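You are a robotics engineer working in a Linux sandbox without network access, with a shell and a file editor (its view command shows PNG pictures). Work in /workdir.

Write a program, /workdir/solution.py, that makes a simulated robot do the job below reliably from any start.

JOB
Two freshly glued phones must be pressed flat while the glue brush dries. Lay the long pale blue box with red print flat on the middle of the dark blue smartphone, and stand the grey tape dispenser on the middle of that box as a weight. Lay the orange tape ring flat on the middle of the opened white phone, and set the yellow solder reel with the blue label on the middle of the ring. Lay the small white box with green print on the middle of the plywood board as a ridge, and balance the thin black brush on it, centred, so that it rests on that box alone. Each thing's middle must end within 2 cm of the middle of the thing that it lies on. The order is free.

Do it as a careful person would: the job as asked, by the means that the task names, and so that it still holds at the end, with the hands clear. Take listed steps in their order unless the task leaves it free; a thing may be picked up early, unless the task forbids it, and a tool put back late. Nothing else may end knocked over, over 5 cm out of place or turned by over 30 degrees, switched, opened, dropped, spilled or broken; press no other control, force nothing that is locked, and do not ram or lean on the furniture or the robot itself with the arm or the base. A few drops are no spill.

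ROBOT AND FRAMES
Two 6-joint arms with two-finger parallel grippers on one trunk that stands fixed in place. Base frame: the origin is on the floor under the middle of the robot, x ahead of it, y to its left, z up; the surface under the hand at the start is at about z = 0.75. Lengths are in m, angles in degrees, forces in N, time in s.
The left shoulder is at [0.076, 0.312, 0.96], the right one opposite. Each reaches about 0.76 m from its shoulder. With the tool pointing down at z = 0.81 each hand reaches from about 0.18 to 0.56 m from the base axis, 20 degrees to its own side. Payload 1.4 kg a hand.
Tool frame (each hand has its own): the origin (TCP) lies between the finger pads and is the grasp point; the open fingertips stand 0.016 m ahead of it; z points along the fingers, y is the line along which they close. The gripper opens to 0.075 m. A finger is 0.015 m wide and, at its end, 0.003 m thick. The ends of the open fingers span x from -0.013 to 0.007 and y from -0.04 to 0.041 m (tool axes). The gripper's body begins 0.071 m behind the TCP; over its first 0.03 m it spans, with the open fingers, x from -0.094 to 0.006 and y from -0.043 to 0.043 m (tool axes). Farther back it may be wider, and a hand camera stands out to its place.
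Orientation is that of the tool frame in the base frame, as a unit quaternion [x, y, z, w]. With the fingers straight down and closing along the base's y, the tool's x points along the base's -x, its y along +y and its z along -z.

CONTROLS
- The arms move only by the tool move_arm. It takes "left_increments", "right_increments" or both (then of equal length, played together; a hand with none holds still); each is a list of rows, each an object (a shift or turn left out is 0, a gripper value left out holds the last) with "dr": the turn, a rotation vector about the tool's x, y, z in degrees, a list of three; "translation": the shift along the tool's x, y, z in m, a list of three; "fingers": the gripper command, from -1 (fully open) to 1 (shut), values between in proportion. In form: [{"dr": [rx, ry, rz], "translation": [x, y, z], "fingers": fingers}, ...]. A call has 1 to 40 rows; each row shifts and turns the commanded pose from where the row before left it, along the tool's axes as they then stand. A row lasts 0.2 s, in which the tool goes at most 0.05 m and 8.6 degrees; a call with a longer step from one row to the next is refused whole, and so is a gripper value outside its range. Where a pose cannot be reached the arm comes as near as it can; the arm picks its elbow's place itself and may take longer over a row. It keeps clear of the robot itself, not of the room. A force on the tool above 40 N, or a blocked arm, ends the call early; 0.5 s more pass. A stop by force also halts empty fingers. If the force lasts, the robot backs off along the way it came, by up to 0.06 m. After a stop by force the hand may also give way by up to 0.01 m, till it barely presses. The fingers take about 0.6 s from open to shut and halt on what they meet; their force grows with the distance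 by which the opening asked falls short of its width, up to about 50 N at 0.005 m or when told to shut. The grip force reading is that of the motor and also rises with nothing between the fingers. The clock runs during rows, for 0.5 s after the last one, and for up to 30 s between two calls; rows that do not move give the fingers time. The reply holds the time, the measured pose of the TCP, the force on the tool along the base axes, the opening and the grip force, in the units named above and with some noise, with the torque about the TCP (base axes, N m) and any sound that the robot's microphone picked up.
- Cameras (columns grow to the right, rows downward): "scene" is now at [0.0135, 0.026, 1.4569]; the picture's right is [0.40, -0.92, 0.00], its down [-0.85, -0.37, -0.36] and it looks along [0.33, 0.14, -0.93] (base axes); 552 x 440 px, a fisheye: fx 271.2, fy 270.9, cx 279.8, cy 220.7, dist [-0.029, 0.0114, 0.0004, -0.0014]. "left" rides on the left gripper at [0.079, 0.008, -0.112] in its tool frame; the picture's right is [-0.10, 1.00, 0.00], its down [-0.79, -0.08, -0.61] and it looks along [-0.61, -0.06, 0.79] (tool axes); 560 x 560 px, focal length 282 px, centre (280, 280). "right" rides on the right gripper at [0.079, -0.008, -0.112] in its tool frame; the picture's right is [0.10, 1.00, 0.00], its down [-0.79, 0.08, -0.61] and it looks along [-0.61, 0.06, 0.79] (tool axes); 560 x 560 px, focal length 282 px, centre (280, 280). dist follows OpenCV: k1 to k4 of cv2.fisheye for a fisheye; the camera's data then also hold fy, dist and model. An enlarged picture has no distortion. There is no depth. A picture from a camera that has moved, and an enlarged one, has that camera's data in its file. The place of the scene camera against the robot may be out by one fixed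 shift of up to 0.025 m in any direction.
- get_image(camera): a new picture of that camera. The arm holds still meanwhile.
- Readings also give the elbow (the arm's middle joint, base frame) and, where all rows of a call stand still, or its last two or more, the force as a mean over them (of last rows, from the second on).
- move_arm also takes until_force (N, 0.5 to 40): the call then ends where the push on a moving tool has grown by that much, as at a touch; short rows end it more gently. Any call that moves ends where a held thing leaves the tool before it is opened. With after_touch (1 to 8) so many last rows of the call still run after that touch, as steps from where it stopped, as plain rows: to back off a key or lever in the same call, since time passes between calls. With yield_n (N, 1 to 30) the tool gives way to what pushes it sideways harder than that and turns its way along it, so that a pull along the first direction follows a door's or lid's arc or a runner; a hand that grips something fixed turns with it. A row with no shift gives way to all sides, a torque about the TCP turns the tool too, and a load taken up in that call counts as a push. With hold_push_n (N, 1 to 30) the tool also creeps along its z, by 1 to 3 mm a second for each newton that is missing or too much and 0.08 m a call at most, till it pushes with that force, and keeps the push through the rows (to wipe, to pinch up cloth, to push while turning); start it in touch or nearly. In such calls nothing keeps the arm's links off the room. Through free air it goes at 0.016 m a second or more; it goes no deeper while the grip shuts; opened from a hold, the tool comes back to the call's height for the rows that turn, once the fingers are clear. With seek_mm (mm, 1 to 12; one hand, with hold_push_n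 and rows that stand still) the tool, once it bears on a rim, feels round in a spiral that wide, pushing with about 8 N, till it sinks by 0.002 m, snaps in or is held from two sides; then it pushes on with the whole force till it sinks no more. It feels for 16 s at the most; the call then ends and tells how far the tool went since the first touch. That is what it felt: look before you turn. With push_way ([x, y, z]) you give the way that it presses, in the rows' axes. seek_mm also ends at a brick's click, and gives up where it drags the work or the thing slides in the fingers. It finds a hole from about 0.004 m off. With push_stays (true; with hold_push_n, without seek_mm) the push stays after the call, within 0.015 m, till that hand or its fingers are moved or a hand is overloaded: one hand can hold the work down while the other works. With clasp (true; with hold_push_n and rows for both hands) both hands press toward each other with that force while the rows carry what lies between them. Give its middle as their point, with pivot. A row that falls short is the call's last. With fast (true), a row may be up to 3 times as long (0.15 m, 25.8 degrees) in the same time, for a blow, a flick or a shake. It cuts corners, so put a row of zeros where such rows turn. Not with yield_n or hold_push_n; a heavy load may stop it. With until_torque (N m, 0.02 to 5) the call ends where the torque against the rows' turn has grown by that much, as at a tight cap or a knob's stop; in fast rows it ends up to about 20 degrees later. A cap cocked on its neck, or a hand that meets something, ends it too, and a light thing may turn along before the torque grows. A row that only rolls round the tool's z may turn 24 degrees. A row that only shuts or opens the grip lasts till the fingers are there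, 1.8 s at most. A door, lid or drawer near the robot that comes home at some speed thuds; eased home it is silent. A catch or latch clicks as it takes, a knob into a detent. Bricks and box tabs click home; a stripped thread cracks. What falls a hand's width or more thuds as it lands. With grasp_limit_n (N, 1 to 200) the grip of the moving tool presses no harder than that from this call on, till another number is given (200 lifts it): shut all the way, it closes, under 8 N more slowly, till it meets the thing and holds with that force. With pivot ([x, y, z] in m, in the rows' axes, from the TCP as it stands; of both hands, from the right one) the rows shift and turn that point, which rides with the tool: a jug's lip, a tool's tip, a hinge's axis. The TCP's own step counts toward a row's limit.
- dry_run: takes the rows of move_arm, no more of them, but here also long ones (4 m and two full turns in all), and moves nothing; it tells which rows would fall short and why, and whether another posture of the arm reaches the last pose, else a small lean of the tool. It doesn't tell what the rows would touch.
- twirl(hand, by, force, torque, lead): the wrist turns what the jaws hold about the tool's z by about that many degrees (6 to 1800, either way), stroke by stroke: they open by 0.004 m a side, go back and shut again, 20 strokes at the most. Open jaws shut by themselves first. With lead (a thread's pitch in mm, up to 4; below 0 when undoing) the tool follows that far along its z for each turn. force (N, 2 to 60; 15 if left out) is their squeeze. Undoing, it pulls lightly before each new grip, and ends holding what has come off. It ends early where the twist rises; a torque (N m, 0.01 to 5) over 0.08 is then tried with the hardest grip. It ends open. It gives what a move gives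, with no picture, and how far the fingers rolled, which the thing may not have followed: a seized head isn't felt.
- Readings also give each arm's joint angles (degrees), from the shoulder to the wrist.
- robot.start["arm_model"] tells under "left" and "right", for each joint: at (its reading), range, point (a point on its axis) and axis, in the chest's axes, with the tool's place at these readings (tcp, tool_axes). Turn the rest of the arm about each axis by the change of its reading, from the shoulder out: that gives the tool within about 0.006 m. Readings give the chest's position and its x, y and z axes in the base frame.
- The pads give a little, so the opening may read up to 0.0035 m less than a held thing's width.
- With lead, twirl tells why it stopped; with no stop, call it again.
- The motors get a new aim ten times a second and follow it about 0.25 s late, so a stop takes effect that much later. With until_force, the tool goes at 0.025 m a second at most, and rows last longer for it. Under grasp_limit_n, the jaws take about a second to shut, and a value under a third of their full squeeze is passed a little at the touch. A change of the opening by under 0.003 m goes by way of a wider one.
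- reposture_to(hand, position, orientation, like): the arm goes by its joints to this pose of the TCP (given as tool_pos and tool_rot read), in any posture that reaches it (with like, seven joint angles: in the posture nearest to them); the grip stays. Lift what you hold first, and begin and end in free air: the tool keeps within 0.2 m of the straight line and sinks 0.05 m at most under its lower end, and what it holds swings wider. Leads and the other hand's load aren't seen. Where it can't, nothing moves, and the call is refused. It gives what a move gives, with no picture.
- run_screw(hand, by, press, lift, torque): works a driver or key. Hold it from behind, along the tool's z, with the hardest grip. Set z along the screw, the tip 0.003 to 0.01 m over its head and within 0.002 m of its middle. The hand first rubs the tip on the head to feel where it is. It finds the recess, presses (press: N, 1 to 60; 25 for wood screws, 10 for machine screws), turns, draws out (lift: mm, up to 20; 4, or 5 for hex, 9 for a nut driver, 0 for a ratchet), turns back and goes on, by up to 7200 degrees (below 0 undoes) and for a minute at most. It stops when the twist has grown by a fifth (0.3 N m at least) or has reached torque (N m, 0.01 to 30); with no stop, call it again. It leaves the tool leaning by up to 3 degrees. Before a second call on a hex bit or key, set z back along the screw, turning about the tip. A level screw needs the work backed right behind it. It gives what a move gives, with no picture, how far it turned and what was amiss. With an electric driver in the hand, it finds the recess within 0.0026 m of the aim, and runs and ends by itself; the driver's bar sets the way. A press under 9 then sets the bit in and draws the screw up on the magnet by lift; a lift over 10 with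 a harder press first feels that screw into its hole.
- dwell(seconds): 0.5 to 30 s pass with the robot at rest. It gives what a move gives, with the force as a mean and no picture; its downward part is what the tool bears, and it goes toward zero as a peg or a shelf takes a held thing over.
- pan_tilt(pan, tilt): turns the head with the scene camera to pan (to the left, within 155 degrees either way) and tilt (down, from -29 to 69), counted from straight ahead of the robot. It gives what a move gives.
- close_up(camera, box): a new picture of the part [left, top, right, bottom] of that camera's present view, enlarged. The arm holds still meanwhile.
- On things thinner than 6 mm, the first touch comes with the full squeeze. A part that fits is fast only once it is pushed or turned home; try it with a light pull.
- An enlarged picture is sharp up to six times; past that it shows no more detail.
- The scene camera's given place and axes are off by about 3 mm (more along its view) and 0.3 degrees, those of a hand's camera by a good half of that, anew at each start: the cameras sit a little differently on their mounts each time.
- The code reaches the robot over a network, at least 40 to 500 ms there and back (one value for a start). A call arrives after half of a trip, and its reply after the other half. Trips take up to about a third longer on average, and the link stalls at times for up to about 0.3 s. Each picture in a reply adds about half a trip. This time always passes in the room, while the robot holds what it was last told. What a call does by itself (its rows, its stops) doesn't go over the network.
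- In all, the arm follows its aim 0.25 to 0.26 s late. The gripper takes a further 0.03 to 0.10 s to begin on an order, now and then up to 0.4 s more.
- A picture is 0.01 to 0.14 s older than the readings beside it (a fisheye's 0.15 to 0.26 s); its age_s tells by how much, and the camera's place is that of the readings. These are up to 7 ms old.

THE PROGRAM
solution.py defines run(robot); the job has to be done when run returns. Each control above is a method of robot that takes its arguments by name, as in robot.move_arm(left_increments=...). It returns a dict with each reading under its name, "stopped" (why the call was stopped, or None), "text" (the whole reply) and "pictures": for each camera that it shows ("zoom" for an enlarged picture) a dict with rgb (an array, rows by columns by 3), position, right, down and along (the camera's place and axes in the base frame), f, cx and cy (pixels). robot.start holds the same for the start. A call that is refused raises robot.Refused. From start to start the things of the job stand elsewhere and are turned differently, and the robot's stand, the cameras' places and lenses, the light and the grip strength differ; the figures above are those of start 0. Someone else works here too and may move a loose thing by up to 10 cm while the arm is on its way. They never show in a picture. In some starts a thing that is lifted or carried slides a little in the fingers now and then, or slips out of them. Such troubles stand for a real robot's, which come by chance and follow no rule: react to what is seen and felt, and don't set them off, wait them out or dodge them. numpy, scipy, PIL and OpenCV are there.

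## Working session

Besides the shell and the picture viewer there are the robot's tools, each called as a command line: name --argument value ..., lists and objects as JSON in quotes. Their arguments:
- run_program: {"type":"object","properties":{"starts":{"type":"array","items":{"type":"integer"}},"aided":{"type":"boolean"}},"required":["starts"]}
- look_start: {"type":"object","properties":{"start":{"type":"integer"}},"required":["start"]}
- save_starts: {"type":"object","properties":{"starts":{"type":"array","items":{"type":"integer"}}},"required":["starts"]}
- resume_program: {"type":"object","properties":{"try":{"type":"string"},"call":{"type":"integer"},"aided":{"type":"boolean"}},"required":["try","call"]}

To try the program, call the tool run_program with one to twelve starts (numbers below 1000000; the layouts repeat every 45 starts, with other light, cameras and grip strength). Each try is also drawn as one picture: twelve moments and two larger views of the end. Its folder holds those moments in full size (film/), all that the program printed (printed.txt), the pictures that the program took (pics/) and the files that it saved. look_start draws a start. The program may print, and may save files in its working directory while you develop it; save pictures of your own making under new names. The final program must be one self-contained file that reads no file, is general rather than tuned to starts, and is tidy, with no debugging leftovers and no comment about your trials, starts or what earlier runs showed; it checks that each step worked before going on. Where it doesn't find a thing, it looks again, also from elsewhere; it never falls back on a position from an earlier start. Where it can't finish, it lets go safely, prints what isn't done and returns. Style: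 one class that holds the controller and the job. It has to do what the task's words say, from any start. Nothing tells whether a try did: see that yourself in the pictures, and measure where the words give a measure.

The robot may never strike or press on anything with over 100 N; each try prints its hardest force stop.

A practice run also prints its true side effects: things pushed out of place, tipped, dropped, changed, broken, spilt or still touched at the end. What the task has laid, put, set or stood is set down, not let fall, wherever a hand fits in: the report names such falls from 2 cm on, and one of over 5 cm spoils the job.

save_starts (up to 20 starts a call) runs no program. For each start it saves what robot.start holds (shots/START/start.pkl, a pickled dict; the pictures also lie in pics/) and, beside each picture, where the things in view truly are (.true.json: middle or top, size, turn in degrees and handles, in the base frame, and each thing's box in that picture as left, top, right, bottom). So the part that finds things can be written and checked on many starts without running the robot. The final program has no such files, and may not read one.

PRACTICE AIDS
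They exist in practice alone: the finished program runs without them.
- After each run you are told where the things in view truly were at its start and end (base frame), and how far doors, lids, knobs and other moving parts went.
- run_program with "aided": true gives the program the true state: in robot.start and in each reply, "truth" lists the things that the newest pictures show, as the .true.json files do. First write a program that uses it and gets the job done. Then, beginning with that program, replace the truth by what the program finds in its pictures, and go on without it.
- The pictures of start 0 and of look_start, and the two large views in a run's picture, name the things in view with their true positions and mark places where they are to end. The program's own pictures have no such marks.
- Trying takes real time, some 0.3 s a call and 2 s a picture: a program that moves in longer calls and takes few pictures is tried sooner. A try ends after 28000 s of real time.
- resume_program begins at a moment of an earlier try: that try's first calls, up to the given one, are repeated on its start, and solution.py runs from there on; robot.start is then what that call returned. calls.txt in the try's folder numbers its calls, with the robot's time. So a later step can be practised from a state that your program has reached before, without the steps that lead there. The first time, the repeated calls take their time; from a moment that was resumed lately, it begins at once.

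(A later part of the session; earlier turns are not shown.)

```bash
cd /workdir && sed -n 330,660p dev/main.py
```

```text
            fits, seen = self.sample(view, (self.colour(view, colour), free), self.region_points(region), places)
            doubt = 0.1 * seen.shape[1] * (1 - seen.mean(1)) + 1e-6
            paints.append(((fits * seen).sum(1) / share + 0.7 * doubt) / (seen.sum(1) + doubt))
        paints = np.minimum(paints, 1)
        middle = places.mean(0)
        points, ways = self.edge_points(name, middle, view["eye"])
        start, end = (self.on_map(view["eye"], self.put(p, middle)) for p in (points, points + 0.001 * ways))
        angle = 2 * np.arctan2(*(end - start).T[::-1])
        first, second, seen = self.sample(view, (*view["edges"], free), points, places)
        edges = -((first * np.cos(angle) + second * np.sin(angle)) * seen).sum(1) / (seen.sum(1) + 5)
        return (paints.min(0) + paints.mean(0)) / 2 + 1.5 * edges, seen.mean(1)

    def fit(self, view, name, guess, steps=(0.002, 0.0005)):
        """The match of a thing at its best place near a guess, the share of it in view, and that place."""
        level = guess[2] + max(0.002, self.size(name)[2] - 0.008)
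        hiding = [other for other in self.places if other != name and self.top(other) > level]
        free = self.bare(view["shown"], view["eye"], hiding)
        grid = np.mgrid[-4:5, -4:5, 0:1, -3:4].reshape(4, -1).T
        lever = 0.01 if THINGS[name].get("round") else 0.4 * self.size(name)[0]
        for step in steps:
            places = guess + grid * (step, step, 0, step / lever)
            scores, seen = self.match(view, name, places, free)
            best = np.argmax(scores - step * np.linalg.norm(grid, axis=1))
            guess = places[best]
        return scores[best], seen[best], guess

    def guesses(self, view, name, around):
        """The places where a view shows a thing's colours best; near a given place, if there is one."""
        coarse, layers, eye = 3, [], view["eye"]
        shape = (MAP_SHAPE[1] // coarse, MAP_SHAPE[0] // coarse)
        below_eye = self.on_map(eye, eye * (1, 1, 0))
        foot = TABLE if around is None else around[2]
        free = self.bare(view["shown"], eye, [self.held["name"]] if self.held else [])
        for colour, share, region in THINGS[name]["paint"]:
            points = self.region_points(region)
            zoom = (eye[2] - TABLE) / max(eye[2] - foot - points[:, 2].mean(), 0.01)
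            warp = np.c_[np.eye(2) * coarse * zoom, below_eye[::-1] * (1 - zoom)]
            fits = cv2.blur(np.where(free > 0, self.colour(view, colour) / share, np.float32(0.4)), (coarse, coarse))
            layers.append((points, cv2.warpAffine(fits, warp, shape, flags=cv2.INTER_LINEAR | cv2.WARP_INVERSE_MAP)))
        half = int(self.size(name)[0] * 0.6 / PIXEL / coarse) + 1
        yaws = np.radians(np.arange(0, 360, 30 if THINGS[name].get("round") else 5))
        scores = []
        for yaw in yaws:
            shares = []
            for points, layer in layers:
                kernel = np.zeros((2 * half + 1,) * 2, np.float32)
                cells = (half - (points @ self.turn(yaw).T)[:, :2] / PIXEL / coarse).round().astype(int)
                np.add.at(kernel, tuple(cells.T), 1 / len(cells))
                shares.append(cv2.filter2D(layer, -1, kernel, borderType=cv2.BORDER_CONSTANT))
            scores.append(np.min(shares, 0).clip(0, 1) + np.mean(np.clip(shares, 0, 1.3), 0))
        best, turns = np.max(scores, 0), np.argmax(scores, 0)
        spots = MAP_CORNER - np.indices(best.shape).transpose(1, 2, 0) * coarse * PIXEL
        if around is not None:
            best[np.linalg.norm(spots - around[:2], axis=2) > 0.14] = 0
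        for _ in range(8):
            cell = np.unravel_index(best.argmax(), best.shape)
            yield self.resting(name, np.array([*spots[cell], foot, yaws[turns[cell]]]), eye)
            best[np.linalg.norm(spots - spots[cell], axis=2) < 0.014] = 0

    def resting(self, name, place, eye):
        """A thing's place moved along the line of sight until it rests on what is there."""
        rise = self.size(name)[2] / 2
        middle = place[:3] + (0, 0, rise)
        above = self.load(name) if name in self.places else []
        for other in sorted(self.places, key=self.top, reverse=True):
            spot = self.along_sight(eye, middle, self.top(other) + rise)
            if name in JOB and other not in (name, "brush", *above) and self.covers(other, spot):
                return np.r_[spot[:2], self.top(other), place[3]]
        return np.r_[self.along_sight(eye, middle, TABLE + rise)[:2], TABLE, place[3]]

    def track(self, view, name):
        """Whether a thing is still about where it was; if it is too much hidden to tell, it counts as there."""
        score, seen, place = self.fit(view, name, self.places[name])
        if seen < 0.15:
            return True
        if score < CERTAIN:
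            other_score, other_place = self.search(view, name, self.places[name])
            if other_score > max(FOUND, score + 0.05):
                self.places[name] = other_place
                return True
        if score > STILL_THERE and seen > 0.35:
            self.places[name] = place
        return score > STILL_THERE

    def search(self, view, name, around=None):
        """The best match for a thing in a view, and its place."""
        fits = [self.fit(view, name, guess) for guess in self.guesses(view, name, around)]
        return max(((score * (seen > 0.35), place) for score, seen, place in fits), key=lambda found: found[0])

    def find_missing(self, view):
        for name in THINGS:
            if name not in self.places:
                score, place = self.search(view, name)
                if score > FOUND:
                    self.places[name] = place
                    self.homes.setdefault(name, place)

    def head_tiles(self):
        return [self.robot.close_up(camera="scene", box=box)["pictures"]["zoom"] for box in self.tile_boxes]

    def set_up_head(self):
        """Aim the head at the table, and correct its camera's height by the things' known sizes."""
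        self.state = self.robot.pan_tilt(pan=0, tilt=55)
        scene = self.robot.get_image(camera="scene")["pictures"]["scene"]
        for ys in TILES_Y:
            for xs in TILES_X:
                corners = self.project(scene, [(x, y, TABLE) for x in xs for y in ys])
                self.tile_boxes.append([int(v) for v in np.r_[corners.min(0), corners.max(0) + 1]])
        tiles = self.head_tiles()
        view = self.mosaic(tiles)
        self.find_missing(view)
        drops = np.linspace(-0.035, 0.035, 15)
        scores = -(drops / 0.1) ** 2
        for name in {"board", "blue box", "white box"} & set(self.places):
            place = self.places[name]
            for i, drop in enumerate(drops):
                raised = np.r_[self.along_sight(view["eye"], place[:3], place[2] + drop), place[3]]
                scores[i] += self.fit(view, name, raised, (0.0007, 0.0003))[0] * self.size(name)[0] / 0.25
        self.camera_drop = np.average(drops, weights=np.exp((scores - scores.max()) / 0.02))
        for place in self.places.values():
            place[:2] = self.along_sight(view["eye"], place[:3], place[2] + self.camera_drop)[:2]
        return tiles

    def survey(self, tiles):
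        """Bring the map and the places of all things up to date."""
        view = self.table_view = self.mosaic(tiles)
        for name in sorted(self.places, key=self.top, reverse=True):
            if not self.track(view, name):
                del self.places[name]
        self.find_missing(view)
        view["bare"] = self.bare(view["shown"], view["eye"], self.places)
        self.table_detail = {coarse: self.detail(view["rgb"], view["bare"], coarse) for coarse in (1, 2)}

    # ------------------------------------------------------------------ where a hand truly is

    @staticmethod
    def detail(rgb, free, coarse):
        """The table's fine pattern without the lighting, where it is free."""
        small = (MAP_SHAPE[1] // coarse, MAP_SHAPE[0] // coarse)
        level = np.log(cv2.resize(rgb, small, interpolation=cv2.INTER_AREA) + 12)
        free = cv2.resize(free, small, interpolation=cv2.INTER_AREA)
        mean = cv2.GaussianBlur(level * free[..., None], (0, 0), 8 / coarse)
        mean /= cv2.GaussianBlur(free, (0, 0), 8 / coarse)[..., None] + 1e-3
        return (cv2.GaussianBlur(level, (0, 0), 0.8) - mean) * free[..., None], free

    def corrected(self, picture, hand, error):
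        """A hand's picture with its camera turned about the TCP and shifted by an error of the readings."""
        twist, tcp = Rotation.from_rotvec(error[:3]), self.reading(hand)[0]
        axes = {key: twist.apply(np.array(picture[key])) for key in ("right", "down", "along")}
        return dict(picture, position=tcp + twist.apply(picture["position"] - tcp) + error[3:], **axes)

    def landmarks(self, picture, coarse, half, reach):
        """Patches of the table in a hand's picture: their pixels, and where the map has them."""
        rgb, shown = self.flatten(picture)
        eye = picture["position"]
        detail, free = self.detail(rgb, self.bare(shown, eye, self.places), coarse)
        known, known_free = self.table_detail[coarse]
        rays = self.sights(picture, np.mgrid[10:560:18, 10:RAIL_ROW:18].reshape(2, -1).T)
        cells = self.on_map(eye, eye + 0.1 * rays[rays[:, 2] < -0.32]) / coarse
        spacing, wide, pairs = round(0.7 * half), half + reach, []
        for i, j in np.unique((cells / spacing).round().astype(int), axis=0) * spacing:
            patch = np.s_[i - half:i + half + 1, j - half:j + half + 1]
            if not (wide <= i < free.shape[0] - wide and wide <= j < free.shape[1] - wide):
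                continue
            if free[patch].mean() < 0.8 or known_free[patch].mean() < 0.5:
                continue
            scores = cv2.matchTemplate(known[i - wide:i + wide + 1, j - wide:j + wide + 1], detail[patch],
                                       cv2.TM_CCOEFF_NORMED)
            a, b = np.unravel_index(scores.argmax(), scores.shape)
            if scores[a, b] > 0.5 and 0 < a < 2 * reach and 0 < b < 2 * reach:
                fine = [(low - high) / (2 * (low - 2 * peak + high) - 1e-9)
                        for low, peak, high in (scores[a - 1:a + 2, b], scores[a, b - 1:b + 2])]
                pairs.append([(i, j), (i + a + fine[0] - reach, j + b + fine[1] - reach)])
        spots = MAP_CORNER - (np.reshape(pairs, (-1, 2, 2)) * coarse + (coarse - 1) / 2) * PIXEL
        seen, mapped = (np.c_[spots[:, k], np.full(len(spots), TABLE)] for k in (0, 1))
        return self.project(picture, seen), mapped

    def register(self, picture, hand):
        """The error of a hand's readings that makes its picture fit the map, or None."""
        error = before = self.errors[hand]

        def misses(error, pixels, mapped):
            moved = self.corrected(picture, hand, error)
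            eye = moved["position"]
            return (self.along_sight(eye, eye + self.sights(moved, pixels), TABLE) - mapped)[:, :2]

        for coarse, half, reach, tolerance in ((2, 12, 26, 0.002), (1, 16, 14, 0.001), (1, 14, 4, 0.0006)):
            pixels, mapped = self.landmarks(self.corrected(picture, hand, error), coarse, half, reach)
            if len(pixels) < 8:
                continue
            agreed, _, _, kept = cv2.solvePnPRansac(mapped, pixels - 0.5, self.lens(picture), None, iterationsCount=400,
                                                    reprojectionError=3000 * tolerance, flags=cv2.SOLVEPNP_AP3P)
            if agreed and len(kept) >= 7:
                pair = pixels[kept[:, 0]], mapped[kept[:, 0]]
                error = least_squares(
                    lambda e: np.r_[misses(e, *pair).ravel() / tolerance, (e - before) / ([0.06] * 3 + [0.015] * 3)],
                    error, loss="soft_l1", x_scale=0.02).x
        if len(pixels) < 10:
            return None
        fitting = np.linalg.norm(misses(error, pixels, mapped), axis=1) < 0.0015
        return error if fitting.sum() >= 10 and fitting.mean() > 0.5 else None

    def look(self, hand):
        """Learn a hand's true pose from its camera, and give its view of the table."""
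        picture = dict(self.robot.get_image(camera=hand)["pictures"][hand])
        picture["rgb"] = cv2.GaussianBlur(picture["rgb"], (0, 0), 0.7)
        picture["free"] = free = np.ones(picture["rgb"].shape[:2], np.uint8)
        free[RAIL_ROW:] = 0
        tcp, axes = self.reading(hand)
        for finger in self.fingers(self.width(hand)):
            corners = self.project(picture, tcp + finger @ axes.T)
            self.fill(free, (corners[:, None] + self.circle(9, 0, 8)[:, :2]).reshape(-1, 2), 0)
        error = self.register(picture, hand)
        if error is None:
            raise RuntimeError(f"the {hand} hand's picture does not fit the map")
        self.errors[hand] = error
        self.follow_held()
        picture = self.corrected(picture, hand, error)
        rgb, shown = self.flatten(picture)
        eye = picture["position"]
        rows, columns = np.ogrid[:MAP_SHAPE[0], :MAP_SHAPE[1]]
        row, column = self.on_map(eye, eye * (1, 1, 0))
        near = np.hypot(rows - row, columns - column) * PIXEL < 3 * (eye[2] - TABLE)
        both = near & (self.bare(shown, eye, self.places) * self.table_view["bare"] > 0)
        rgb *= np.median((self.table_view["rgb"][both] + 1) / (rgb[both] + 1), axis=0)
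        return self.make_view(rgb, shown, eye)

    # ------------------------------------------------------------------ the arms

    def reading(self, hand):
        return np.array(self.state[f"{hand}_tool_pos"]), Rotation.from_quat(self.state[f"{hand}_tool_rot"]).as_matrix()

    def width(self, hand):
        return self.state[f"{hand}_grip_width"]

    @staticmethod
    def axes(poses):
        """The tool's axes at a pose, or at many."""
        return Rotation.from_euler("ZY", poses[..., 3:] * (1, -1)).as_matrix() @ DOWN

    def unwound(self, hand, poses):
        """The poses with their headings counted as the wrist rolls, from straight out."""
        out = np.arctan2(*(poses[..., 1::-1] - ARM_BASES[hand][1::-1]).T).T
        poses = poses.copy()
        poses[..., 3] = out + self.wrap(poses[..., 3] - out)
        return poses

    def pose(self, hand):
        """A hand's true pose."""
        tcp, axes = self.reading(hand)
        axes = Rotation.from_rotvec(self.errors[hand][:3]).as_matrix() @ axes
        heading = np.arctan2(-axes[0, 1], axes[1, 1])
        tilt = np.arctan2(axes[:2, 2] @ self.way(heading), -axes[2, 2])
        return self.unwound(hand, np.r_[tcp + self.errors[hand][3:], heading, tilt])

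    def as_read(self, hand, poses):
        """What the readings show when a hand is truly at these poses."""
        error = self.errors[hand]
        return poses[..., :3] - error[3:], Rotation.from_rotvec(-error[:3]).as_matrix() @ self.axes(poses)

    def slack(self, hand, poses):
        """How far poses lie within an arm's reach: 1 is ample, below 0 is out of reach."""
        tcp, axes = self.as_read(hand, poses)
        x, y, z = (tcp - axes @ WRIST_TO_TCP - ARM_BASES[hand]).T
        own = self.turn(-np.arctan2(y, x)) @ axes
        lean, side = np.arctan2(own[:, 0, 2], -own[:, 2, 2]), np.arcsin(own[:, 1, 2].clip(-1, 1))
        roll = np.arctan2(-own[:, 1, 0], own[:, 1, 1])
        out, up = np.hypot(x, y) - WRIST_LINK * np.sin(lean) - SHOULDER_OUT, z + WRIST_LINK * np.cos(lean)
        stretch = np.hypot(out, up)
        bend = np.arccos(np.clip((stretch ** 2 - UPPER_ARM ** 2 - FOREARM ** 2) / (2 * UPPER_ARM * FOREARM), -1, 1))
        shoulder = np.arctan2(out, up) - np.arctan2(FOREARM * np.sin(bend), UPPER_ARM + FOREARM * np.cos(bend))
        pitch = np.pi - lean - shoulder - bend - ELBOW_OFFSET
        joints = np.radians([86, 86, 115]) - np.abs(np.c_[pitch, side, roll])
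        to_wall = ARM_BASES[hand][1] + y - RIGHTMOST
        return np.c_[joints / 0.2, (0.512 - stretch) / 0.02, (out - 0.09) / 0.05, to_wall / 0.05].min(1)

    def command(self, hand, rows, **options):
        self.state = self.robot.move_arm(**{f"{hand}_increments": rows}, **options)
        self.follow_held()
        if self.state["stopped"]:
            raise RuntimeError(f"the {hand} arm stopped: {self.state['stopped']}")

    def step_to(self, hand, poses, pace):
        """One call that takes a hand through the poses, by at most `pace` a row."""
        tcp, axes = self.reading(hand)
        rows = []
        for next_tcp, next_axes in zip(*self.as_read(hand, poses)):
            twist = Rotation.from_matrix(axes.T @ next_axes).as_rotvec()
            count = int(max(np.linalg.norm(next_tcp - tcp) / pace, np.linalg.norm(twist) / 0.13)) + 1
            for _ in range(count):
                shift = axes.T @ (next_tcp - tcp) / count
                rows.append({"translation": shift.tolist(), "dr": np.degrees(twist / count).tolist()})
                axes = axes @ Rotation.from_rotvec(twist / count).as_matrix()
            tcp = next_tcp
        for first in range(0, len(rows), 40):
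            self.command(hand, rows[first:first + 40])

    def go(self, hand, goal, within=0.004, pace=0.025):
        """Move a hand straight to a pose, in stages that each make up for the soft joints' lag."""
        start, goal = self.pose(hand), self.unwound(hand, goal)
        stages = int(max(np.linalg.norm((goal - start)[:3]) / (6 * pace), abs(goal - start)[3] / 0.9)) + 1
        for poses in np.split(np.linspace(start, goal, 3 * stages + 1)[1:], stages):
            self.step_to(hand, poses, pace)
        for _ in range(3):
            if self.gap(self.pose(hand), goal) < within:
                break
            self.step_to(hand, goal[None], pace)

    def gap(self, pose, other):
        """How far two poses are apart, with a turn counted as its swing at 4 cm."""
        return max(np.linalg.norm((pose - other)[:3]), 0.04 * np.abs(self.wrap(pose - other)[3:]).max())

    @staticmethod
    def raised(poses, height):
        return poses + (0, 0, height, 0, 0)

    def set_fingers(self, hand, opening, **options):
        self.openings[hand] = opening
        self.command(hand, [{"fingers": 1 - 2 * opening / WIDEST}, {}], **options)

    # ------------------------------------------------------------------ keeping clear

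    @staticmethod
    def fingers(opening):
        """Points on the two fingers, in the tool's axes."""
        return [np.array([(x, side * (opening / 2 + y), z) for z, front, back, thick in FINGER
                          for x in (front, back) for y in (0, thick)]) for side in (-1, 1)]

    def gripper_points(self, opening):
        """Points on the whole gripper; those of its body and camera with a margin."""
        body = np.mgrid[-0.1:0.012:5j, -0.05:0.05:5j, -0.17:-0.065:3j].reshape(3, -1).T
```

```bash
cd /workdir && sed -n 660,1000p dev/main.py; cat dev/dbg.py dev/build.sh; ls runs
```

```text
        body = np.mgrid[-0.1:0.012:5j, -0.05:0.05:5j, -0.17:-0.065:3j].reshape(3, -1).T
        camera = np.mgrid[0.045:0.097:3j, -0.026:0.026:3j, -0.13:-0.096:2j].reshape(3, -1).T
        return np.concatenate([*self.fingers(opening), body, camera])

    def heights(self, grown, without):
        """A map of how high the things stand."""
        heights = np.full(MAP_SHAPE, TABLE, np.float32)
        for name in sorted(set(self.places) - {without}, key=self.top):
            self.fill(heights, ((MAP_CORNER - self.hull(name, grown)[:, :2]) / PIXEL)[:, ::-1], self.top(name))
        return heights

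    def headroom(self, poses, points, heights):
        """The least height of tool points over the things, at each pose."""
        spots = poses[:, None, :3] + points @ self.axes(poses).transpose(0, 2, 1)
        cells = ((MAP_CORNER - spots[..., :2]) / PIXEL).astype(int).clip(0, np.subtract(MAP_SHAPE, 1))
        return (spots[..., 2] - heights[cells[..., 0], cells[..., 1]]).min(1)

    def travel(self, hand, goal, within=0.004):
        """Take a hand to a pose, over or round the things between, as low as is safe."""
        start, goal = self.pose(hand), self.unwound(hand, goal)
        name = self.held["name"] if self.held else None
        points = self.gripper_points(self.width(hand))
        if name:
            a, b = self.size(name)[:2] / 2
            underside = self.put(np.mgrid[-a:a:7j, -b:b:3j, 0:0:1j].reshape(3, -1).T, self.places[name])
            points = np.r_[points, (underside - start[:3]) @ self.axes(start)]
        heights = self.heights(0.012, name)
        far = np.linalg.norm((goal - start)[:2])
        margin = np.interp(far, (0.02, 0.15), (0.006, 0.018 if name else 0.035))
        aside = self.way(np.arctan2(*(goal - start)[1::-1]) + np.pi / 2)
        routes = []
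        for detour in (0, -0.05, 0.05, -0.1, 0.1) if name and far > 0.1 else (0,):
            via = (start + goal) / 2 + np.r_[aside * detour, 0, 0, 0]
            path = np.r_[np.linspace(start, via, 15), np.linspace(via, goal, 15)]
            lacking = margin - self.headroom(path, points, heights)
            level = (path[:, 2] + lacking).max() if lacking.max() > 0.003 else TABLE
            path[:, 2] = np.maximum(path[:, 2], level)
            cost = level + 0.2 * abs(detour) + (self.slack(hand, path).min() < 0)
            routes.append((cost, path[[0, 15, -1] if detour else [0, -1]]))
        pace = 0.025 if name else 0.04
        for corner in min(routes, key=lambda route: route[0])[1]:
            if min(self.gap(corner, self.pose(hand)), self.gap(corner, goal)) > 0.003:
                self.go(hand, corner, 0.008, pace)
        self.go(hand, goal, within, pace)

    def park(self, hand):
        """Take an empty hand out of the head's view."""
        if self.gap(self.pose(hand), PARKED[hand]) > 0.05:
            self.travel(hand, PARKED[hand], 0.03)

    # ------------------------------------------------------------------ planning

    def opening_for(self, name):
        return min(WIDEST, self.size(name)[1] + 0.02)

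    def hardship(self, hand, name, poses, lift):
        """The cost of poses in which a hand grips or releases a thing; infinite where that can't be done."""
        slack = np.minimum(self.slack(hand, poses), self.slack(hand, self.raised(poses, lift)))
        costs = np.full(len(poses), np.inf)
        if (slack > 0).any():
            poses = self.unwound(hand, poses[slack > 0])
            room = self.headroom(poses, self.gripper_points(self.opening_for(name)), self.heights(0.002, name))
            roll = poses[:, 3] - np.arctan2(*(poses[:, 1::-1] - ARM_BASES[hand][1::-1]).T)
            costs[slack > 0] = (2 * (1 - slack[slack > 0].clip(0, 1)) ** 2 + 0.15 * roll ** 2
                                + np.where(room < -0.012, np.inf, -500 * np.minimum(room + 0.001, 0)))
        return costs

    def holds(self, name):
        """The ways to hold a thing: the hand's pose in the thing's own frame, and a cost."""
        grip = GRIPS[name]
        headings = np.arange(0, 360, 10 if THINGS[name].get("round") else 180)
        ways = np.meshgrid(grip["shifts"], grip["tips"], headings, np.arange(-30, grip["tilt"] + 1, 5))
        shift, tip, heading, tilt = (way.ravel() for way in ways)
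        heading, tilt = np.radians(heading), np.radians(tilt)
        holds = np.c_[shift / 1000, 0 * shift, tip / 1000 + 0.004 * np.abs(np.sin(tilt)), heading, tilt]
        holds[:, :3] -= self.axes(holds) @ FINGERTIP
        return holds, 2 * (tilt - 0.3) ** 2 + np.abs(shift) / 30 + (tip - grip["tips"][0]) / 20

    def holding(self, places, holds):
        """The hand's poses at which things, so held, are at these places."""
        cos, sin = np.cos(places[..., 3]), np.sin(places[..., 3])
        x, y, z, heading, tilt = np.moveaxis(holds, -1, 0)
        return np.stack(np.broadcast_arrays(places[..., 0] + cos * x - sin * y, places[..., 1] + sin * x + cos * y,
                                            places[..., 2] + z, places[..., 3] + heading, tilt), -1)

    def goals(self, name, target):
        """The places, and their costs, in which a thing may end on a support or on a spot."""
        turns = np.radians(np.arange(0, 360, 10))
        if not isinstance(target, str):
            return np.c_[np.tile(target[:3], (len(turns), 1)), turns], np.zeros(len(turns))
        under = self.places[target]
        places = np.c_[np.tile((*under[:2], self.top(target)), (len(turns), 1)), under[3] + turns]
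        if name == "reel":
            places[:, :2] -= REEL_TAIL * self.way(places[:, 3])
        best, weight = GRIPS[name]["turn"]
        return places, weight * np.abs(np.sin(turns - np.radians(best)))

    def setting_costs(self, hand, name, holds, target):
        """The goals of a thing, and the cost of each (columns) for each hold (rows)."""
        goals, costs = self.goals(name, target)
        poses = self.holding(goals[None], holds[:, None])
        return goals, self.hardship(hand, name, poses.reshape(-1, 5), 0.025).reshape(len(holds), -1) + costs

    def plan(self, name, place, target, hands=tuple(ARM_BASES), like=None):
        """The cheapest (cost, hand, hold) that takes a thing from a place to a target."""
        options = []
        for hand in hands:
            holds, costs = self.holds(name)
            poses = self.holding(place, holds)
            costs = costs + self.hardship(hand, name, poses, 0.05)
            if like is not None:
                costs = costs + 2 * np.abs(self.wrap(poses - like)[:, 3:]).sum(1)
            able = np.isfinite(costs)
            if able.any():
                goals, more = self.setting_costs(hand, name, holds[able], target)
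                costs[able] += (more + 0.1 * np.abs(self.wrap(goals[:, 3] - place[3]))).min(1)
            options.append((costs.min(), hand, holds[costs.argmin()]))
        return min(options, key=lambda option: option[0])

    def spare_spots(self, name):
        """Free spots on which a thing may wait: on the board, or where it first lay."""
        spots = [self.homes[name]]
        if "board" in self.places:
            middles = np.array([(x, 0, self.size("board")[2]) for x in (0, -0.09, 0.09)])
            spots += [np.r_[middle, 0] for middle in self.put(middles, self.places["board"])]
        heights = self.heights(self.size(name)[0] / 2 + 0.004, name)
        return [spot for spot in spots if np.linalg.norm((spot - self.places[name])[:2]) > 0.05
                and heights[tuple(((MAP_CORNER - spot[:2]) / PIXEL).astype(int))] < spot[2] + 0.002]

    # ------------------------------------------------------------------ handling things

    def follow_held(self):
        """Keep the place of a held thing in step with the hand."""
        if self.held:
            pose, hold = self.pose(self.held["hand"]), self.held["hold"]
            yaw = pose[3] - hold[3]
            self.places[self.held["name"]] = np.r_[pose[:3] - self.turn(yaw) @ hold[:3], yaw]

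    def lookout(self, hand, pose):
        """A pose within reach from which a hand's camera overlooks the given one."""
        pose = self.raised(pose, 0.09)
        inward = (ARM_BASES[hand] - pose[:3])[:2]
        poses = pose + np.outer(np.arange(0, 0.1, 0.01), np.r_[inward / np.linalg.norm(inward), 0, 0, 0])
        return poses[np.argmax(self.slack(hand, poses).clip(max=0.5))]

    def touch_down(self, hand):
        """Lower a hand until it bears lightly on something."""
        down = self.as_read(hand, self.pose(hand))[1].T @ (0, 0, -1)
        self.command(hand, [{}] * 5, hold_push_n=2, push_way=down.tolist())

    def pick(self, name, target, hand, hold):
        """Take a thing up, aiming anew at each look on the way down."""
        self.set_fingers(hand, self.opening_for(name))
        pose = self.holding(self.places[name], hold)
        self.travel(hand, self.lookout(hand, pose), 0.01)
        for _ in range(5):
            if not self.track(self.look(hand), name):
                raise RuntimeError(f"the {name} is not where it was")
            cost, _, hold = self.plan(name, self.places[name], target, [hand], pose)
            if cost == np.inf:
                raise RuntimeError(f"the {hand} hand cannot take the {name} from where it is")
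            pose = self.holding(self.places[name], hold)
            above = self.raised(pose, self.size(name)[2] + 0.018 - min(GRIPS[name]["tips"]) / 1000)
            if self.gap(self.pose(hand), above) < 0.007:
                break
            self.travel(hand, above, 0.002)
        else:
            raise RuntimeError(f"the {hand} hand does not come to rest over the {name}")
        self.go(hand, self.raised(pose, 0.002), 0.002, 0.012)
        if GRIPS[name]["tips"][0] < 2:
            self.touch_down(hand)
        self.set_fingers(hand, 0, grasp_limit_n=GRIPS[name]["squeeze"])
        if abs(self.width(hand) - self.size(name)[1]) > 0.006:
            raise RuntimeError(f"the fingers did not close on the {name}")
        pose, place = self.pose(hand), self.places[name]
        ahead = (place - pose[:4])[:2] @ self.way(pose[3])
        heading = pose[3] - place[3] if THINGS[name].get("round") else hold[3]
        self.held = dict(name=name, hand=hand, origin=place,
                         hold=np.r_[-ahead * self.way(heading), pose[2] - place[2], heading, pose[4]])
        self.go(hand, self.raised(pose, 0.02), 0.005, 0.012)

    def set_down(self, target):
        """Carry the held thing over its target, aiming anew at each look, and set it down."""
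        name, hand, hold = self.held["name"], self.held["hand"], self.held["hold"]
        for looks in range(6):
            goals, costs = self.setting_costs(hand, name, hold[None], target)
            costs = costs[0] + (2 if looks else 0.1) * np.abs(self.wrap(goals[:, 3] - self.places[name][3]))
            if costs.min() == np.inf:
                raise RuntimeError(f"the {hand} hand cannot bring the {name} to its place")
            pose = self.holding(goals[costs.argmin()], hold)
            if looks and self.gap(self.pose(hand), self.raised(pose, 0.02)) < 0.007:
                break
            self.travel(hand, self.raised(pose, 0.02), 0.003)
            view = self.look(hand)
            if isinstance(target, str) and not self.track(view, target):
                raise RuntimeError(f"the {target} is not where it was")
        else:
            raise RuntimeError(f"the {name} does not come to rest over its place")
        self.go(hand, self.raised(pose, 0.005), 0.002, 0.01)
        self.release(pose[2] - hold[2])

    def release(self, level):
        """Lower the held thing until it stands, let go of it and lift the hand clear."""
        name, hand = self.held["name"], self.held["hand"]
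        self.touch_down(hand)
        self.places[name][2] = level
        self.held = None
        self.back_off(hand, name)

    def back_off(self, hand, name):
        self.set_fingers(hand, self.opening_for(name))
        self.go(hand, self.raised(self.pose(hand), self.size(name)[2] + 0.02), 0.01, 0.02)

    def transfer(self, name, target):
        """Bring a thing to its target, or to a spot from which the other hand can do that."""
        place = self.places[name]
        cost, hand, hold = self.plan(name, place, target)
        if cost > 5:
            for spot in self.spare_spots(name):
                first = self.plan(name, place, spot)
                if first[0] + 2 + self.plan(name, spot, JOB[name])[0] < cost:
                    target, (cost, hand, hold) = spot, first
                    break
        if cost == np.inf:
            raise RuntimeError(f"no hand can bring the {name} to its place")
        self.pick(name, target, hand, hold)
        self.set_down(target)

    def recover(self, name):
        """After a trouble: set down what is still held, open the fingers and lift the hands clear."""
        if self.held and self.width(self.held["hand"]) > self.size(name)[1] - 0.006:
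            try:
                return self.set_down(self.held["origin"])
            except RuntimeError as trouble:
                print(f"Trouble putting the {name} back: {trouble}.")
        self.held = None
        for hand in ARM_BASES:
            if self.gap(self.pose(hand), PARKED[hand]) > 0.05:
                self.back_off(hand, name)

    # ------------------------------------------------------------------ the job

    def miss(self, name):
        """How far a thing's middle is from the middle of its support; infinite unless it lies on it."""
        if name not in self.places or JOB[name] not in self.places or name not in self.load(JOB[name]):
            return np.inf
        middle = self.places[name][:2] + (REEL_TAIL * self.way(self.places[name][3]) if name == "reel" else 0)
        return np.linalg.norm(middle - self.places[JOB[name]][:2])

    def is_done(self, name):
        return self.miss(name) < (0.008 if self.tries[name] < 3 and name in self.places and not self.load(name) else 0.015)

    def next_thing(self):
        for name, support in JOB.items():
            ready = name in self.places and support in self.places and (support not in JOB or self.is_done(support))
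            if ready and not self.is_done(name) and self.tries[name] < 4:
                return name
        return None

    def run(self):
        for hand in ARM_BASES:
            self.park(hand)
        self.survey(self.set_up_head())
        while name := self.next_thing():
            self.tries[name] += 1
            try:
                self.transfer(name, JOB[name])
            except RuntimeError as trouble:
                print(f"Trouble with the {name}: {trouble}.")
                self.recover(name)
            for hand in ARM_BASES:
                self.park(hand)
            self.survey(self.head_tiles())
        undone = [f"the {name} is not on the middle of the {JOB[name]}" for name in JOB if not self.is_done(name)]
        print("Not done: " + "; ".join(undone) + "." if undone else "The job is done.")


def run(robot):
    PhonePress(robot).run()


# ---- development wrapper (not part of the final program)
import pickle, time, traceback
np.set_printoptions(precision=1, suppress=True, linewidth=200)
TN={'blue cable box':'blue box','blue smartphone':'smartphone','tape dispenser':'dispenser','heat tape roll':'ring','solder reel':'reel','opened white phone':'white phone','small white cable box':'white box','plywood work board':'board','black board brush':'brush'}
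def fp(p): return '[%s]'%' '.join('%.0f'%v for v in np.r_[np.array(p[:3])*1000,np.degrees(p[3:])])
class Spy:
    def __init__(s,r): s.r=r; s.start=r.start; s.Refused=r.Refused; s.n=0; s.truth={}; s.last=None
    def __getattr__(s,k):
        def f(**kw):
            s.n+=1; o=getattr(s.r,k)(**kw); s.last=o
            for t in o.get('truth',[]):
                if t['name'] in TN: s.truth[TN[t['name']]]=t
            return o
        return f
class Dbg(PhonePress):
    def __init__(s,robot):
        super().__init__(Spy(robot)); s.log=open('dbg.txt','w'); s.k=0; s.t0=time.time()
    def say(s,*a): print('%3d %5.1f'%(s.robot.n,s.state['time']),*a,file=s.log,flush=True)
    def snap(s,tag,**kw):
        pickle.dump(dict(places={k:v.copy() for k,v in s.places.items()},errors=dict(s.errors),held=s.held,drop=s.camera_drop,truth=dict(s.robot.truth),
            state={k:v for k,v in s.state.items() if k not in('pictures','truth')},**kw),open('%03d_%s.pkl'%(s.robot.n,tag),'wb'))
    def survey(s,tiles):
        s.snap('survey'); super().survey(tiles)
        s.say('SURVEY drop %.0f real %.0f'%(s.camera_drop*1000,time.time()-s.t0),'; '.join('%s %s'%(n,fp(p)) for n,p in s.places.items()))
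        s.say('   miss',{n:round(float(s.miss(n))*1000,1) for n in JOB if s.miss(n)<1},'missing',[n for n in THINGS if n not in s.places])
    def fit(s,view,name,guess,*a):
        o=super().fit(view,name,guess,*a); s.fits.append(o); return o
    fits=[]
    def track(s,view,name):
        s.fits=[]; old=s.places[name].copy(); ok=super().track(view,name); f=s.fits[0]
        if view is not s.table_view or f[0]<CERTAIN or not ok:
            best=max(s.fits[1:],key=lambda f:f[0]*(f[1]>.35)) if len(s.fits)>1 else None
            s.say('   track',name,ok,'score %.2f seen %.2f fit'%f[:2],fp(f[2]-old),'moved',fp(s.places[name]-old),'' if best is None else 'search %.2f %.2f %s'%(best[0],best[1],fp(best[2]-old)))
        return ok
    def landmarks(s,*a):
        o=super().landmarks(*a); s.marks.append(len(o[0])); return o
    def register(s,picture,hand):
        s.snap('look',hand=hand); s.marks=[]; e=super().register(picture,hand)
        s.say('  look',hand,s.marks,None if e is None else (np.degrees(e[:3]),e[3:]*1000))
        return e
    def go(s,hand,goal,*a):
        n=s.robot.n
        try: super().go(hand,goal,*a)
        finally:
            d=s.pose(hand)-goal; d[3:]=s.wrap(d[3:])
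            s.say('    go',hand,fp(goal),'off',fp(d),'calls',s.robot.n-n,'slack %.1f'%s.slack(hand,goal[None])[0],'F',np.array(s.state[hand+'_ft_force']))
    def command(s,hand,rows,**kw):
        try: super().command(hand,rows,**kw)
        finally:
            t=s.state['text']
            extra=[l for l in t.splitlines() if not l.startswith(('time','left_','right_','chest','head pan','truth','left joints allow','right joints allow','stops so far'))]
            if extra: s.say('      text:',' | '.join(extra)[:300])
    def touch_down(s,hand):
        p=s.pose(hand); super().touch_down(hand); s.say('    touch',fp(s.pose(hand)-p),'F',np.array(s.state[hand+'_ft_force']))
    def set_fingers(s,hand,o,**kw):
        p=s.pose(hand); super().set_fingers(hand,o,**kw); s.say('    fingers %.0f -> %.1f'%(o*1000,s.width(hand)*1000),s.state[hand+'_finger_force'],fp(s.pose(hand)-p))
    def plan(s,name,place,target,*a):
        o=super().plan(name,place,target,*a); s.say('  plan',name,target if isinstance(target,str) else fp(target),'%.2f'%o[0],o[1],fp(s.holding(place,o[2]))); return o
    def transfer(s,name,target):
        s.say('TRANSFER',name)
        try: super().transfer(name,target)
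        except Exception as e:
            s.say('TROUBLE',repr(e)); raise
def run(robot):
    Dbg(robot).run()
#!/bin/bash
cd /workdir
if [ "$1" = final ]; then cp dev/main.py solution.py; else
python3 - "$@" <<'PY'
import sys
s=open('dev/main.py').read(); s=s[:s.rindex('def run(robot):')]+open('dev/dbg.py').read()
for f in sys.argv[1:]: s+='\n'+open(f).read()
open('solution.py','w').write(s)
PY
fi
python3 -m py_compile solution.py && echo built
002_start1
005_start0
006_start0
007_start0
007_start13
007_start4
007_start8
008_start101
008_start102
008_start106
008_start111
008_start118
008_start120
008_start126
008_start129
008_start130
008_start131
008_start92
008_start96
009_start3
009_start4
010_start4
011_start136
011_start137
011_start138
011_start140
011_start142
011_start144
```

```bash
cd /workdir && ls runs/011_start136 runs/011_start136/film; cat runs/011_start136/printed.txt; grep -v "^.\{9\}     go" runs/011_start136/dbg.txt | awk '$1>150' | cut -c1-260
```

```text
runs/011_start136:
010_survey.pkl
015_look.pkl
020_look.pkl
032_look.pkl
048_survey.pkl
052_look.pkl
056_look.pkl
068_look.pkl
070_look.pkl
084_survey.pkl
089_look.pkl
092_look.pkl
099_look.pkl
116_survey.pkl
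120_look.pkl
123_look.pkl
133_look.pkl
135_look.pkl
152_survey.pkl
157_look.pkl
162_look.pkl
172_look.pkl
190_survey.pkl
194_look.pkl
196_look.pkl
199_look.pkl
213_look.pkl
216_look.pkl
234_survey.pkl
240_look.pkl
244_look.pkl
255_look.pkl
271_survey.pkl
278_look.pkl
281_look.pkl
290_look.pkl
306_survey.pkl
calls.txt
dbg.txt
film
film.png
pics
printed.txt
solution.py

runs/011_start136/film:
00_0s.png
01_28s.png
02_46s.png
03_69s.png
04_92s.png
05_110s.png
06_139s.png
07_168s.png
08_212s.png
09_262s.png
10_313s.png
11_372s.png
The job is done.
152 178.9    track brush True score 1.29 seen 1.00 fit [2 -5 0 1] moved [2 -5 0 1] search 1.28 1.00 [3 -4 0 1]
152 178.9    track ring True score 1.12 seen 0.07 fit [-2 -4 0 14] moved [0 0 0 0] 
152 178.9 SURVEY drop 14 real 249 dispenser [396 397 750 0]; reel [577 -106 769 35]; blue box [433 270 750 90]; white box [359 23 759 -244]; smartphone [555 112 750 270]; white phone [577 -105 750 90]; board [354 28 750 -4]; ring [582 -105 757 182]; brush [358
152 178.9    miss {'ring': 5.2, 'reel': 2.4, 'white box': 7.0, 'brush': 3.8} missing []
152 178.9 TRANSFER blue box
152 178.9   plan blue box smartphone 0.91 left [433 272 772 270 20]
153 183.5     fingers 70 -> 70.0 0.0 [0 -0 0 -0 -0]
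157 188.8   look left [148, 235, 246] (array([ 1. , -4.2,  0.5]), array([-2.8, -7.3,  1.7]))
157 188.8    track blue box True score 1.47 seen 1.00 fit [-2 0 0 0] moved [-2 0 0 0] 
157 188.8   plan blue box smartphone 0.90 left [432 272 772 270 20]
162 193.4   look left [89, 163, 178] (array([ 0.9, -4.2,  0.3]), array([-3.3, -9.1,  1.1]))
162 193.4    track blue box True score 1.43 seen 1.00 fit [1 -1 0 0] moved [1 -1 0 0] search 1.18 0.80 [15 5 0 16]
162 193.4   plan blue box smartphone 0.90 left [432 272 772 270 20]
165 200.3     fingers 0 -> 48.7 17.0 [-0 0 -0 0 0]
172 207.6   look left [54, 97, 112] (array([-0.1, -4. ,  0.7]), array([ -4.8, -11.3,   3.3]))
172 207.6    track smartphone True score 1.67 seen 0.51 fit [0 -2 0 -3] moved [0 -2 0 -3] 
175 212.0     touch [4 -1 -3 -0 1] F [ 2.2 -0.1  3.6]
176 213.1     fingers 70 -> 69.8 0.1 [0 -0 -2 -0 0]
190 223.7    track brush True score 1.29 seen 1.00 fit [0 0 0 0] moved [0 0 0 0] search 1.28 1.00 [1 1 0 -0]
190 223.7    track ring True score 1.13 seen 0.07 fit [-2 -4 0 14] moved [0 0 0 0] 
190 223.7 SURVEY drop 14 real 306 dispenser [396 397 750 0]; reel [577 -106 769 35]; blue box [559 108 759 -223]; white box [359 23 759 -244]; smartphone [555 112 750 270]; white phone [577 -105 750 90]; board [354 28 750 -4]; ring [582 -105 757 182]; brush [3
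190 223.7    miss {'ring': 4.7, 'reel': 2.4, 'white box': 7.0, 'brush': 3.8, 'blue box': 6.2} missing []
190 223.7 TRANSFER dispenser
190 223.7   plan dispenser blue box 0.15 left [392 397 780 0 25]
191 228.3     fingers 75 -> 74.7 0.0 [-0 0 -0 -0 -0]
194 231.2   look left [141, 219, 217] (array([ 1.8, -3.8,  0.7]), array([-3.1, -3. ,  5.5]))
194 231.2    track dispenser True score 1.53 seen 0.91 fit [1 0 0 0] moved [1 0 0 0] 
194 231.2   plan dispenser blue box 0.15 left [393 397 780 0 25]
196 233.4   look left [134, 204, 216] (array([ 1.8, -3.8,  0.7]), array([-3. , -3.1,  5.5]))
196 233.4    track dispenser True score 1.55 seen 0.90 fit [-9 0 0 0] moved [-9 0 0 0] 
196 233.4   plan dispenser blue box 0.15 left [385 397 780 0 25]
199 236.3   look left [132, 208, 218] (array([ 1.7, -3.8,  0.5]), array([-3. , -3.9,  5.5]))
199 236.3    track dispenser True score 1.56 seen 0.91 fit [-2 0 0 0] moved [-2 0 0 0] 
199 236.3   plan dispenser blue box 0.15 left [383 397 780 0 25]
202 242.0     fingers 0 -> 57.7 58.0 [-0 -0 -0 -0 -0]
213 253.9   look left [67, 95, 90] (array([ 0. , -3.8,  0.5]), array([ -6.3, -10.4,   3.5]))
213 253.9    track blue box True score 1.17 seen 0.07 fit [-3 0 0 1] moved [0 0 0 0] 
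216 256.6   look left [71, 104, 111] (array([-0.1, -3.9,  0.4]), array([ -7.2, -12. ,   3.9]))
216 256.6    track blue box True score 1.55 seen 0.10 fit [-2 -1 0 1] moved [0 0 0 0] 
220 261.8     touch [0 0 -5 0 0] F [ 0.5 -0.9 -2.2]
221 263.2       text: left hand out of reach, approached as far as the arm can: row 1 (row 1: the arm can't take that pose from this posture; short by 0.0 m and 5.0 degrees)
221 263.2     fingers 75 -> 74.7 0.1 [-1 0 -0 -0 -0]
222 264.6       text: left hand out of reach, approached as far as the arm can: row 4 (row 4: the arm can't take that pose from this posture; short by 0.008 m and 0.0 degrees)
234 273.0    track dispenser True score 1.44 seen 1.00 fit [7 -5 0 2] moved [7 -5 0 2] search 1.44 1.00 [7 -5 0 362]
234 273.0    track brush True score 1.29 seen 1.00 fit [0 0 0 0] moved [0 0 0 0] search 1.30 1.00 [7 4 0 0]
234 273.0    track ring True score 1.12 seen 0.07 fit [-2 -4 0 14] moved [0 0 0 0] 
234 273.0 SURVEY drop 14 real 371 dispenser [568 103 783 -41]; reel [577 -106 769 35]; blue box [559 108 759 -223]; white box [359 23 759 -244]; smartphone [552 112 750 270]; white phone [577 -105 750 90]; board [354 28 750 -4]; ring [582 -105 757 182]; brush 
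234 273.0    miss {'ring': 5.2, 'reel': 2.4, 'white box': 7.0, 'brush': 3.8, 'blue box': 9.0, 'dispenser': 9.9} missing []
234 273.0 TRANSFER dispenser
234 273.0   plan dispenser blue box 0.14 left [564 107 813 -41 30]
235 280.1     fingers 75 -> 74.7 0.0 [-0 0 0 -0 -0]
240 286.6   look left [122, 169, 158] (array([-0.1, -3.9,  0.6]), array([ -5.4, -11.5,   6.1]))
240 286.6    track dispenser True score 1.31 seen 0.87 fit [-4 5 0 -1] moved [-4 5 0 -1] search 1.35 0.83 [-15 14 0 359]
240 286.6   plan dispenser blue box 0.19 left [560 111 813 -43 30]
244 292.6   look left [108, 149, 144] (array([-0.2, -3.9,  0.4]), array([ -5.9, -13.2,   5.9]))
244 292.6    track dispenser True score 1.40 seen 0.90 fit [-3 3 0 -1] moved [-3 3 0 -1] search 1.41 0.90 [-3 2 0 359]
244 292.6   plan dispenser blue box 0.18 left [556 114 813 -43 30]
248 301.4     fingers 0 -> 57.8 57.9 [0 -0 -0 -0 0]
255 307.7   look left [63, 95, 94] (array([ 0.1, -3.7,  0.7]), array([-5.9, -9.6,  5.3]))
255 307.7    track blue box True score 1.33 seen 0.19 fit [-8 6 0 3] moved [0 0 0 0] search 0.76 0.14 [-43 92 -9 291]
260 315.6     touch [0 -0 -0 -0 0] F [ 4.4 -0.6 -3.3]
261 316.8     fingers 75 -> 74.8 0.1 [16 -7 14 -0 4]
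271 324.0    track dispenser True score 1.43 seen 1.00 fit [9 -8 0 1] moved [9 -8 0 1] search 1.43 1.00 [9 -9 0 361]
271 324.0    track brush True score 1.30 seen 1.00 fit [0 0 0 0] moved [0 0 0 0] search 1.32 1.00 [7 4 0 0]
271 324.0    track ring True score 1.12 seen 0.07 fit [-2 -4 0 14] moved [0 0 0 0] 
271 324.0 SURVEY drop 14 real 435 dispenser [569 99 783 -42]; reel [577 -106 769 35]; blue box [559 108 759 -223]; white box [359 23 759 -244]; smartphone [552 112 750 270]; white phone [577 -105 750 90]; board [354 28 750 -4]; ring [582 -105 757 182]; brush [
271 324.0    miss {'ring': 5.2, 'reel': 2.4, 'white box': 7.0, 'brush': 3.8, 'blue box': 8.6, 'dispenser': 13.0} missing []
271 324.0 TRANSFER dispenser
271 324.0   plan dispenser blue box 0.14 left [565 102 813 -42 30]
272 331.1     fingers 75 -> 74.8 0.3 [0 0 0 0 -0]
278 338.7   look left [121, 155, 158] (array([-0.2, -4. ,  0.4]), array([ -6. , -12.6,   6. ]))
278 338.7    track dispenser True score 1.32 seen 0.87 fit [-6 7 0 -0] moved [-6 7 0 -0] search 1.35 0.78 [-25 24 0 358]
278 338.7   plan dispenser blue box 0.16 left [559 109 813 -42 30]
281 343.9   look left [111, 148, 143] (array([-0. , -3.9,  0.5]), array([ -5.8, -13.4,   6.4]))
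281 343.9    track dispenser True score 1.41 seen 0.90 fit [-3 1 0 -1] moved [-3 1 0 -1] search 1.40 0.91 [-0 -1 0 359]
281 343.9   plan dispenser blue box 0.18 left [556 110 813 -43 30]
284 352.1     fingers 0 -> 57.6 58.1 [-0 -0 -1 -0 0]
290 357.5   look left [67, 94, 93] (array([ 0.1, -3.7,  0.5]), array([ -6.6, -11.7,   5.4]))
290 357.5    track blue box True score 1.07 seen 0.09 fit [-8 -7 0 6] moved [0 0 0 0] 
295 363.4     touch [2 -1 -3 0 0] F [-7.4  2.4 -0.7]
296 364.6     fingers 75 -> 74.8 0.1 [17 -7 8 -0 4]
306 371.7    track dispenser True score 1.40 seen 1.00 fit [9 -7 0 2] moved [9 -7 0 2] search 1.40 1.00 [9 -7 0 362]
306 371.7    track brush True score 1.29 seen 1.00 fit [0 0 0 0] moved [0 0 0 0] search 1.31 1.00 [7 4 0 0]
306 371.7    track blue box True score 1.43 seen 0.21 fit [-0 -7 0 1] moved [0 0 0 0] search 0.89 0.78 [-59 46 -9 419]
306 371.7    track ring True score 1.12 seen 0.07 fit [-2 -4 0 14] moved [0 0 0 0] 
306 371.7 SURVEY drop 14 real 503 dispenser [570 100 783 -41]; reel [577 -106 769 35]; blue box [559 108 759 -223]; white box [359 23 759 -244]; smartphone [551 113 750 271]; white phone [577 -105 750 90]; board [354 28 750 -4]; ring [582 -105 757 182]; brush 
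306 371.7    miss {'ring': 5.2, 'reel': 2.4, 'white box': 7.0, 'brush': 3.8, 'blue box': 9.7, 'dispenser': 13.4} missing []
```

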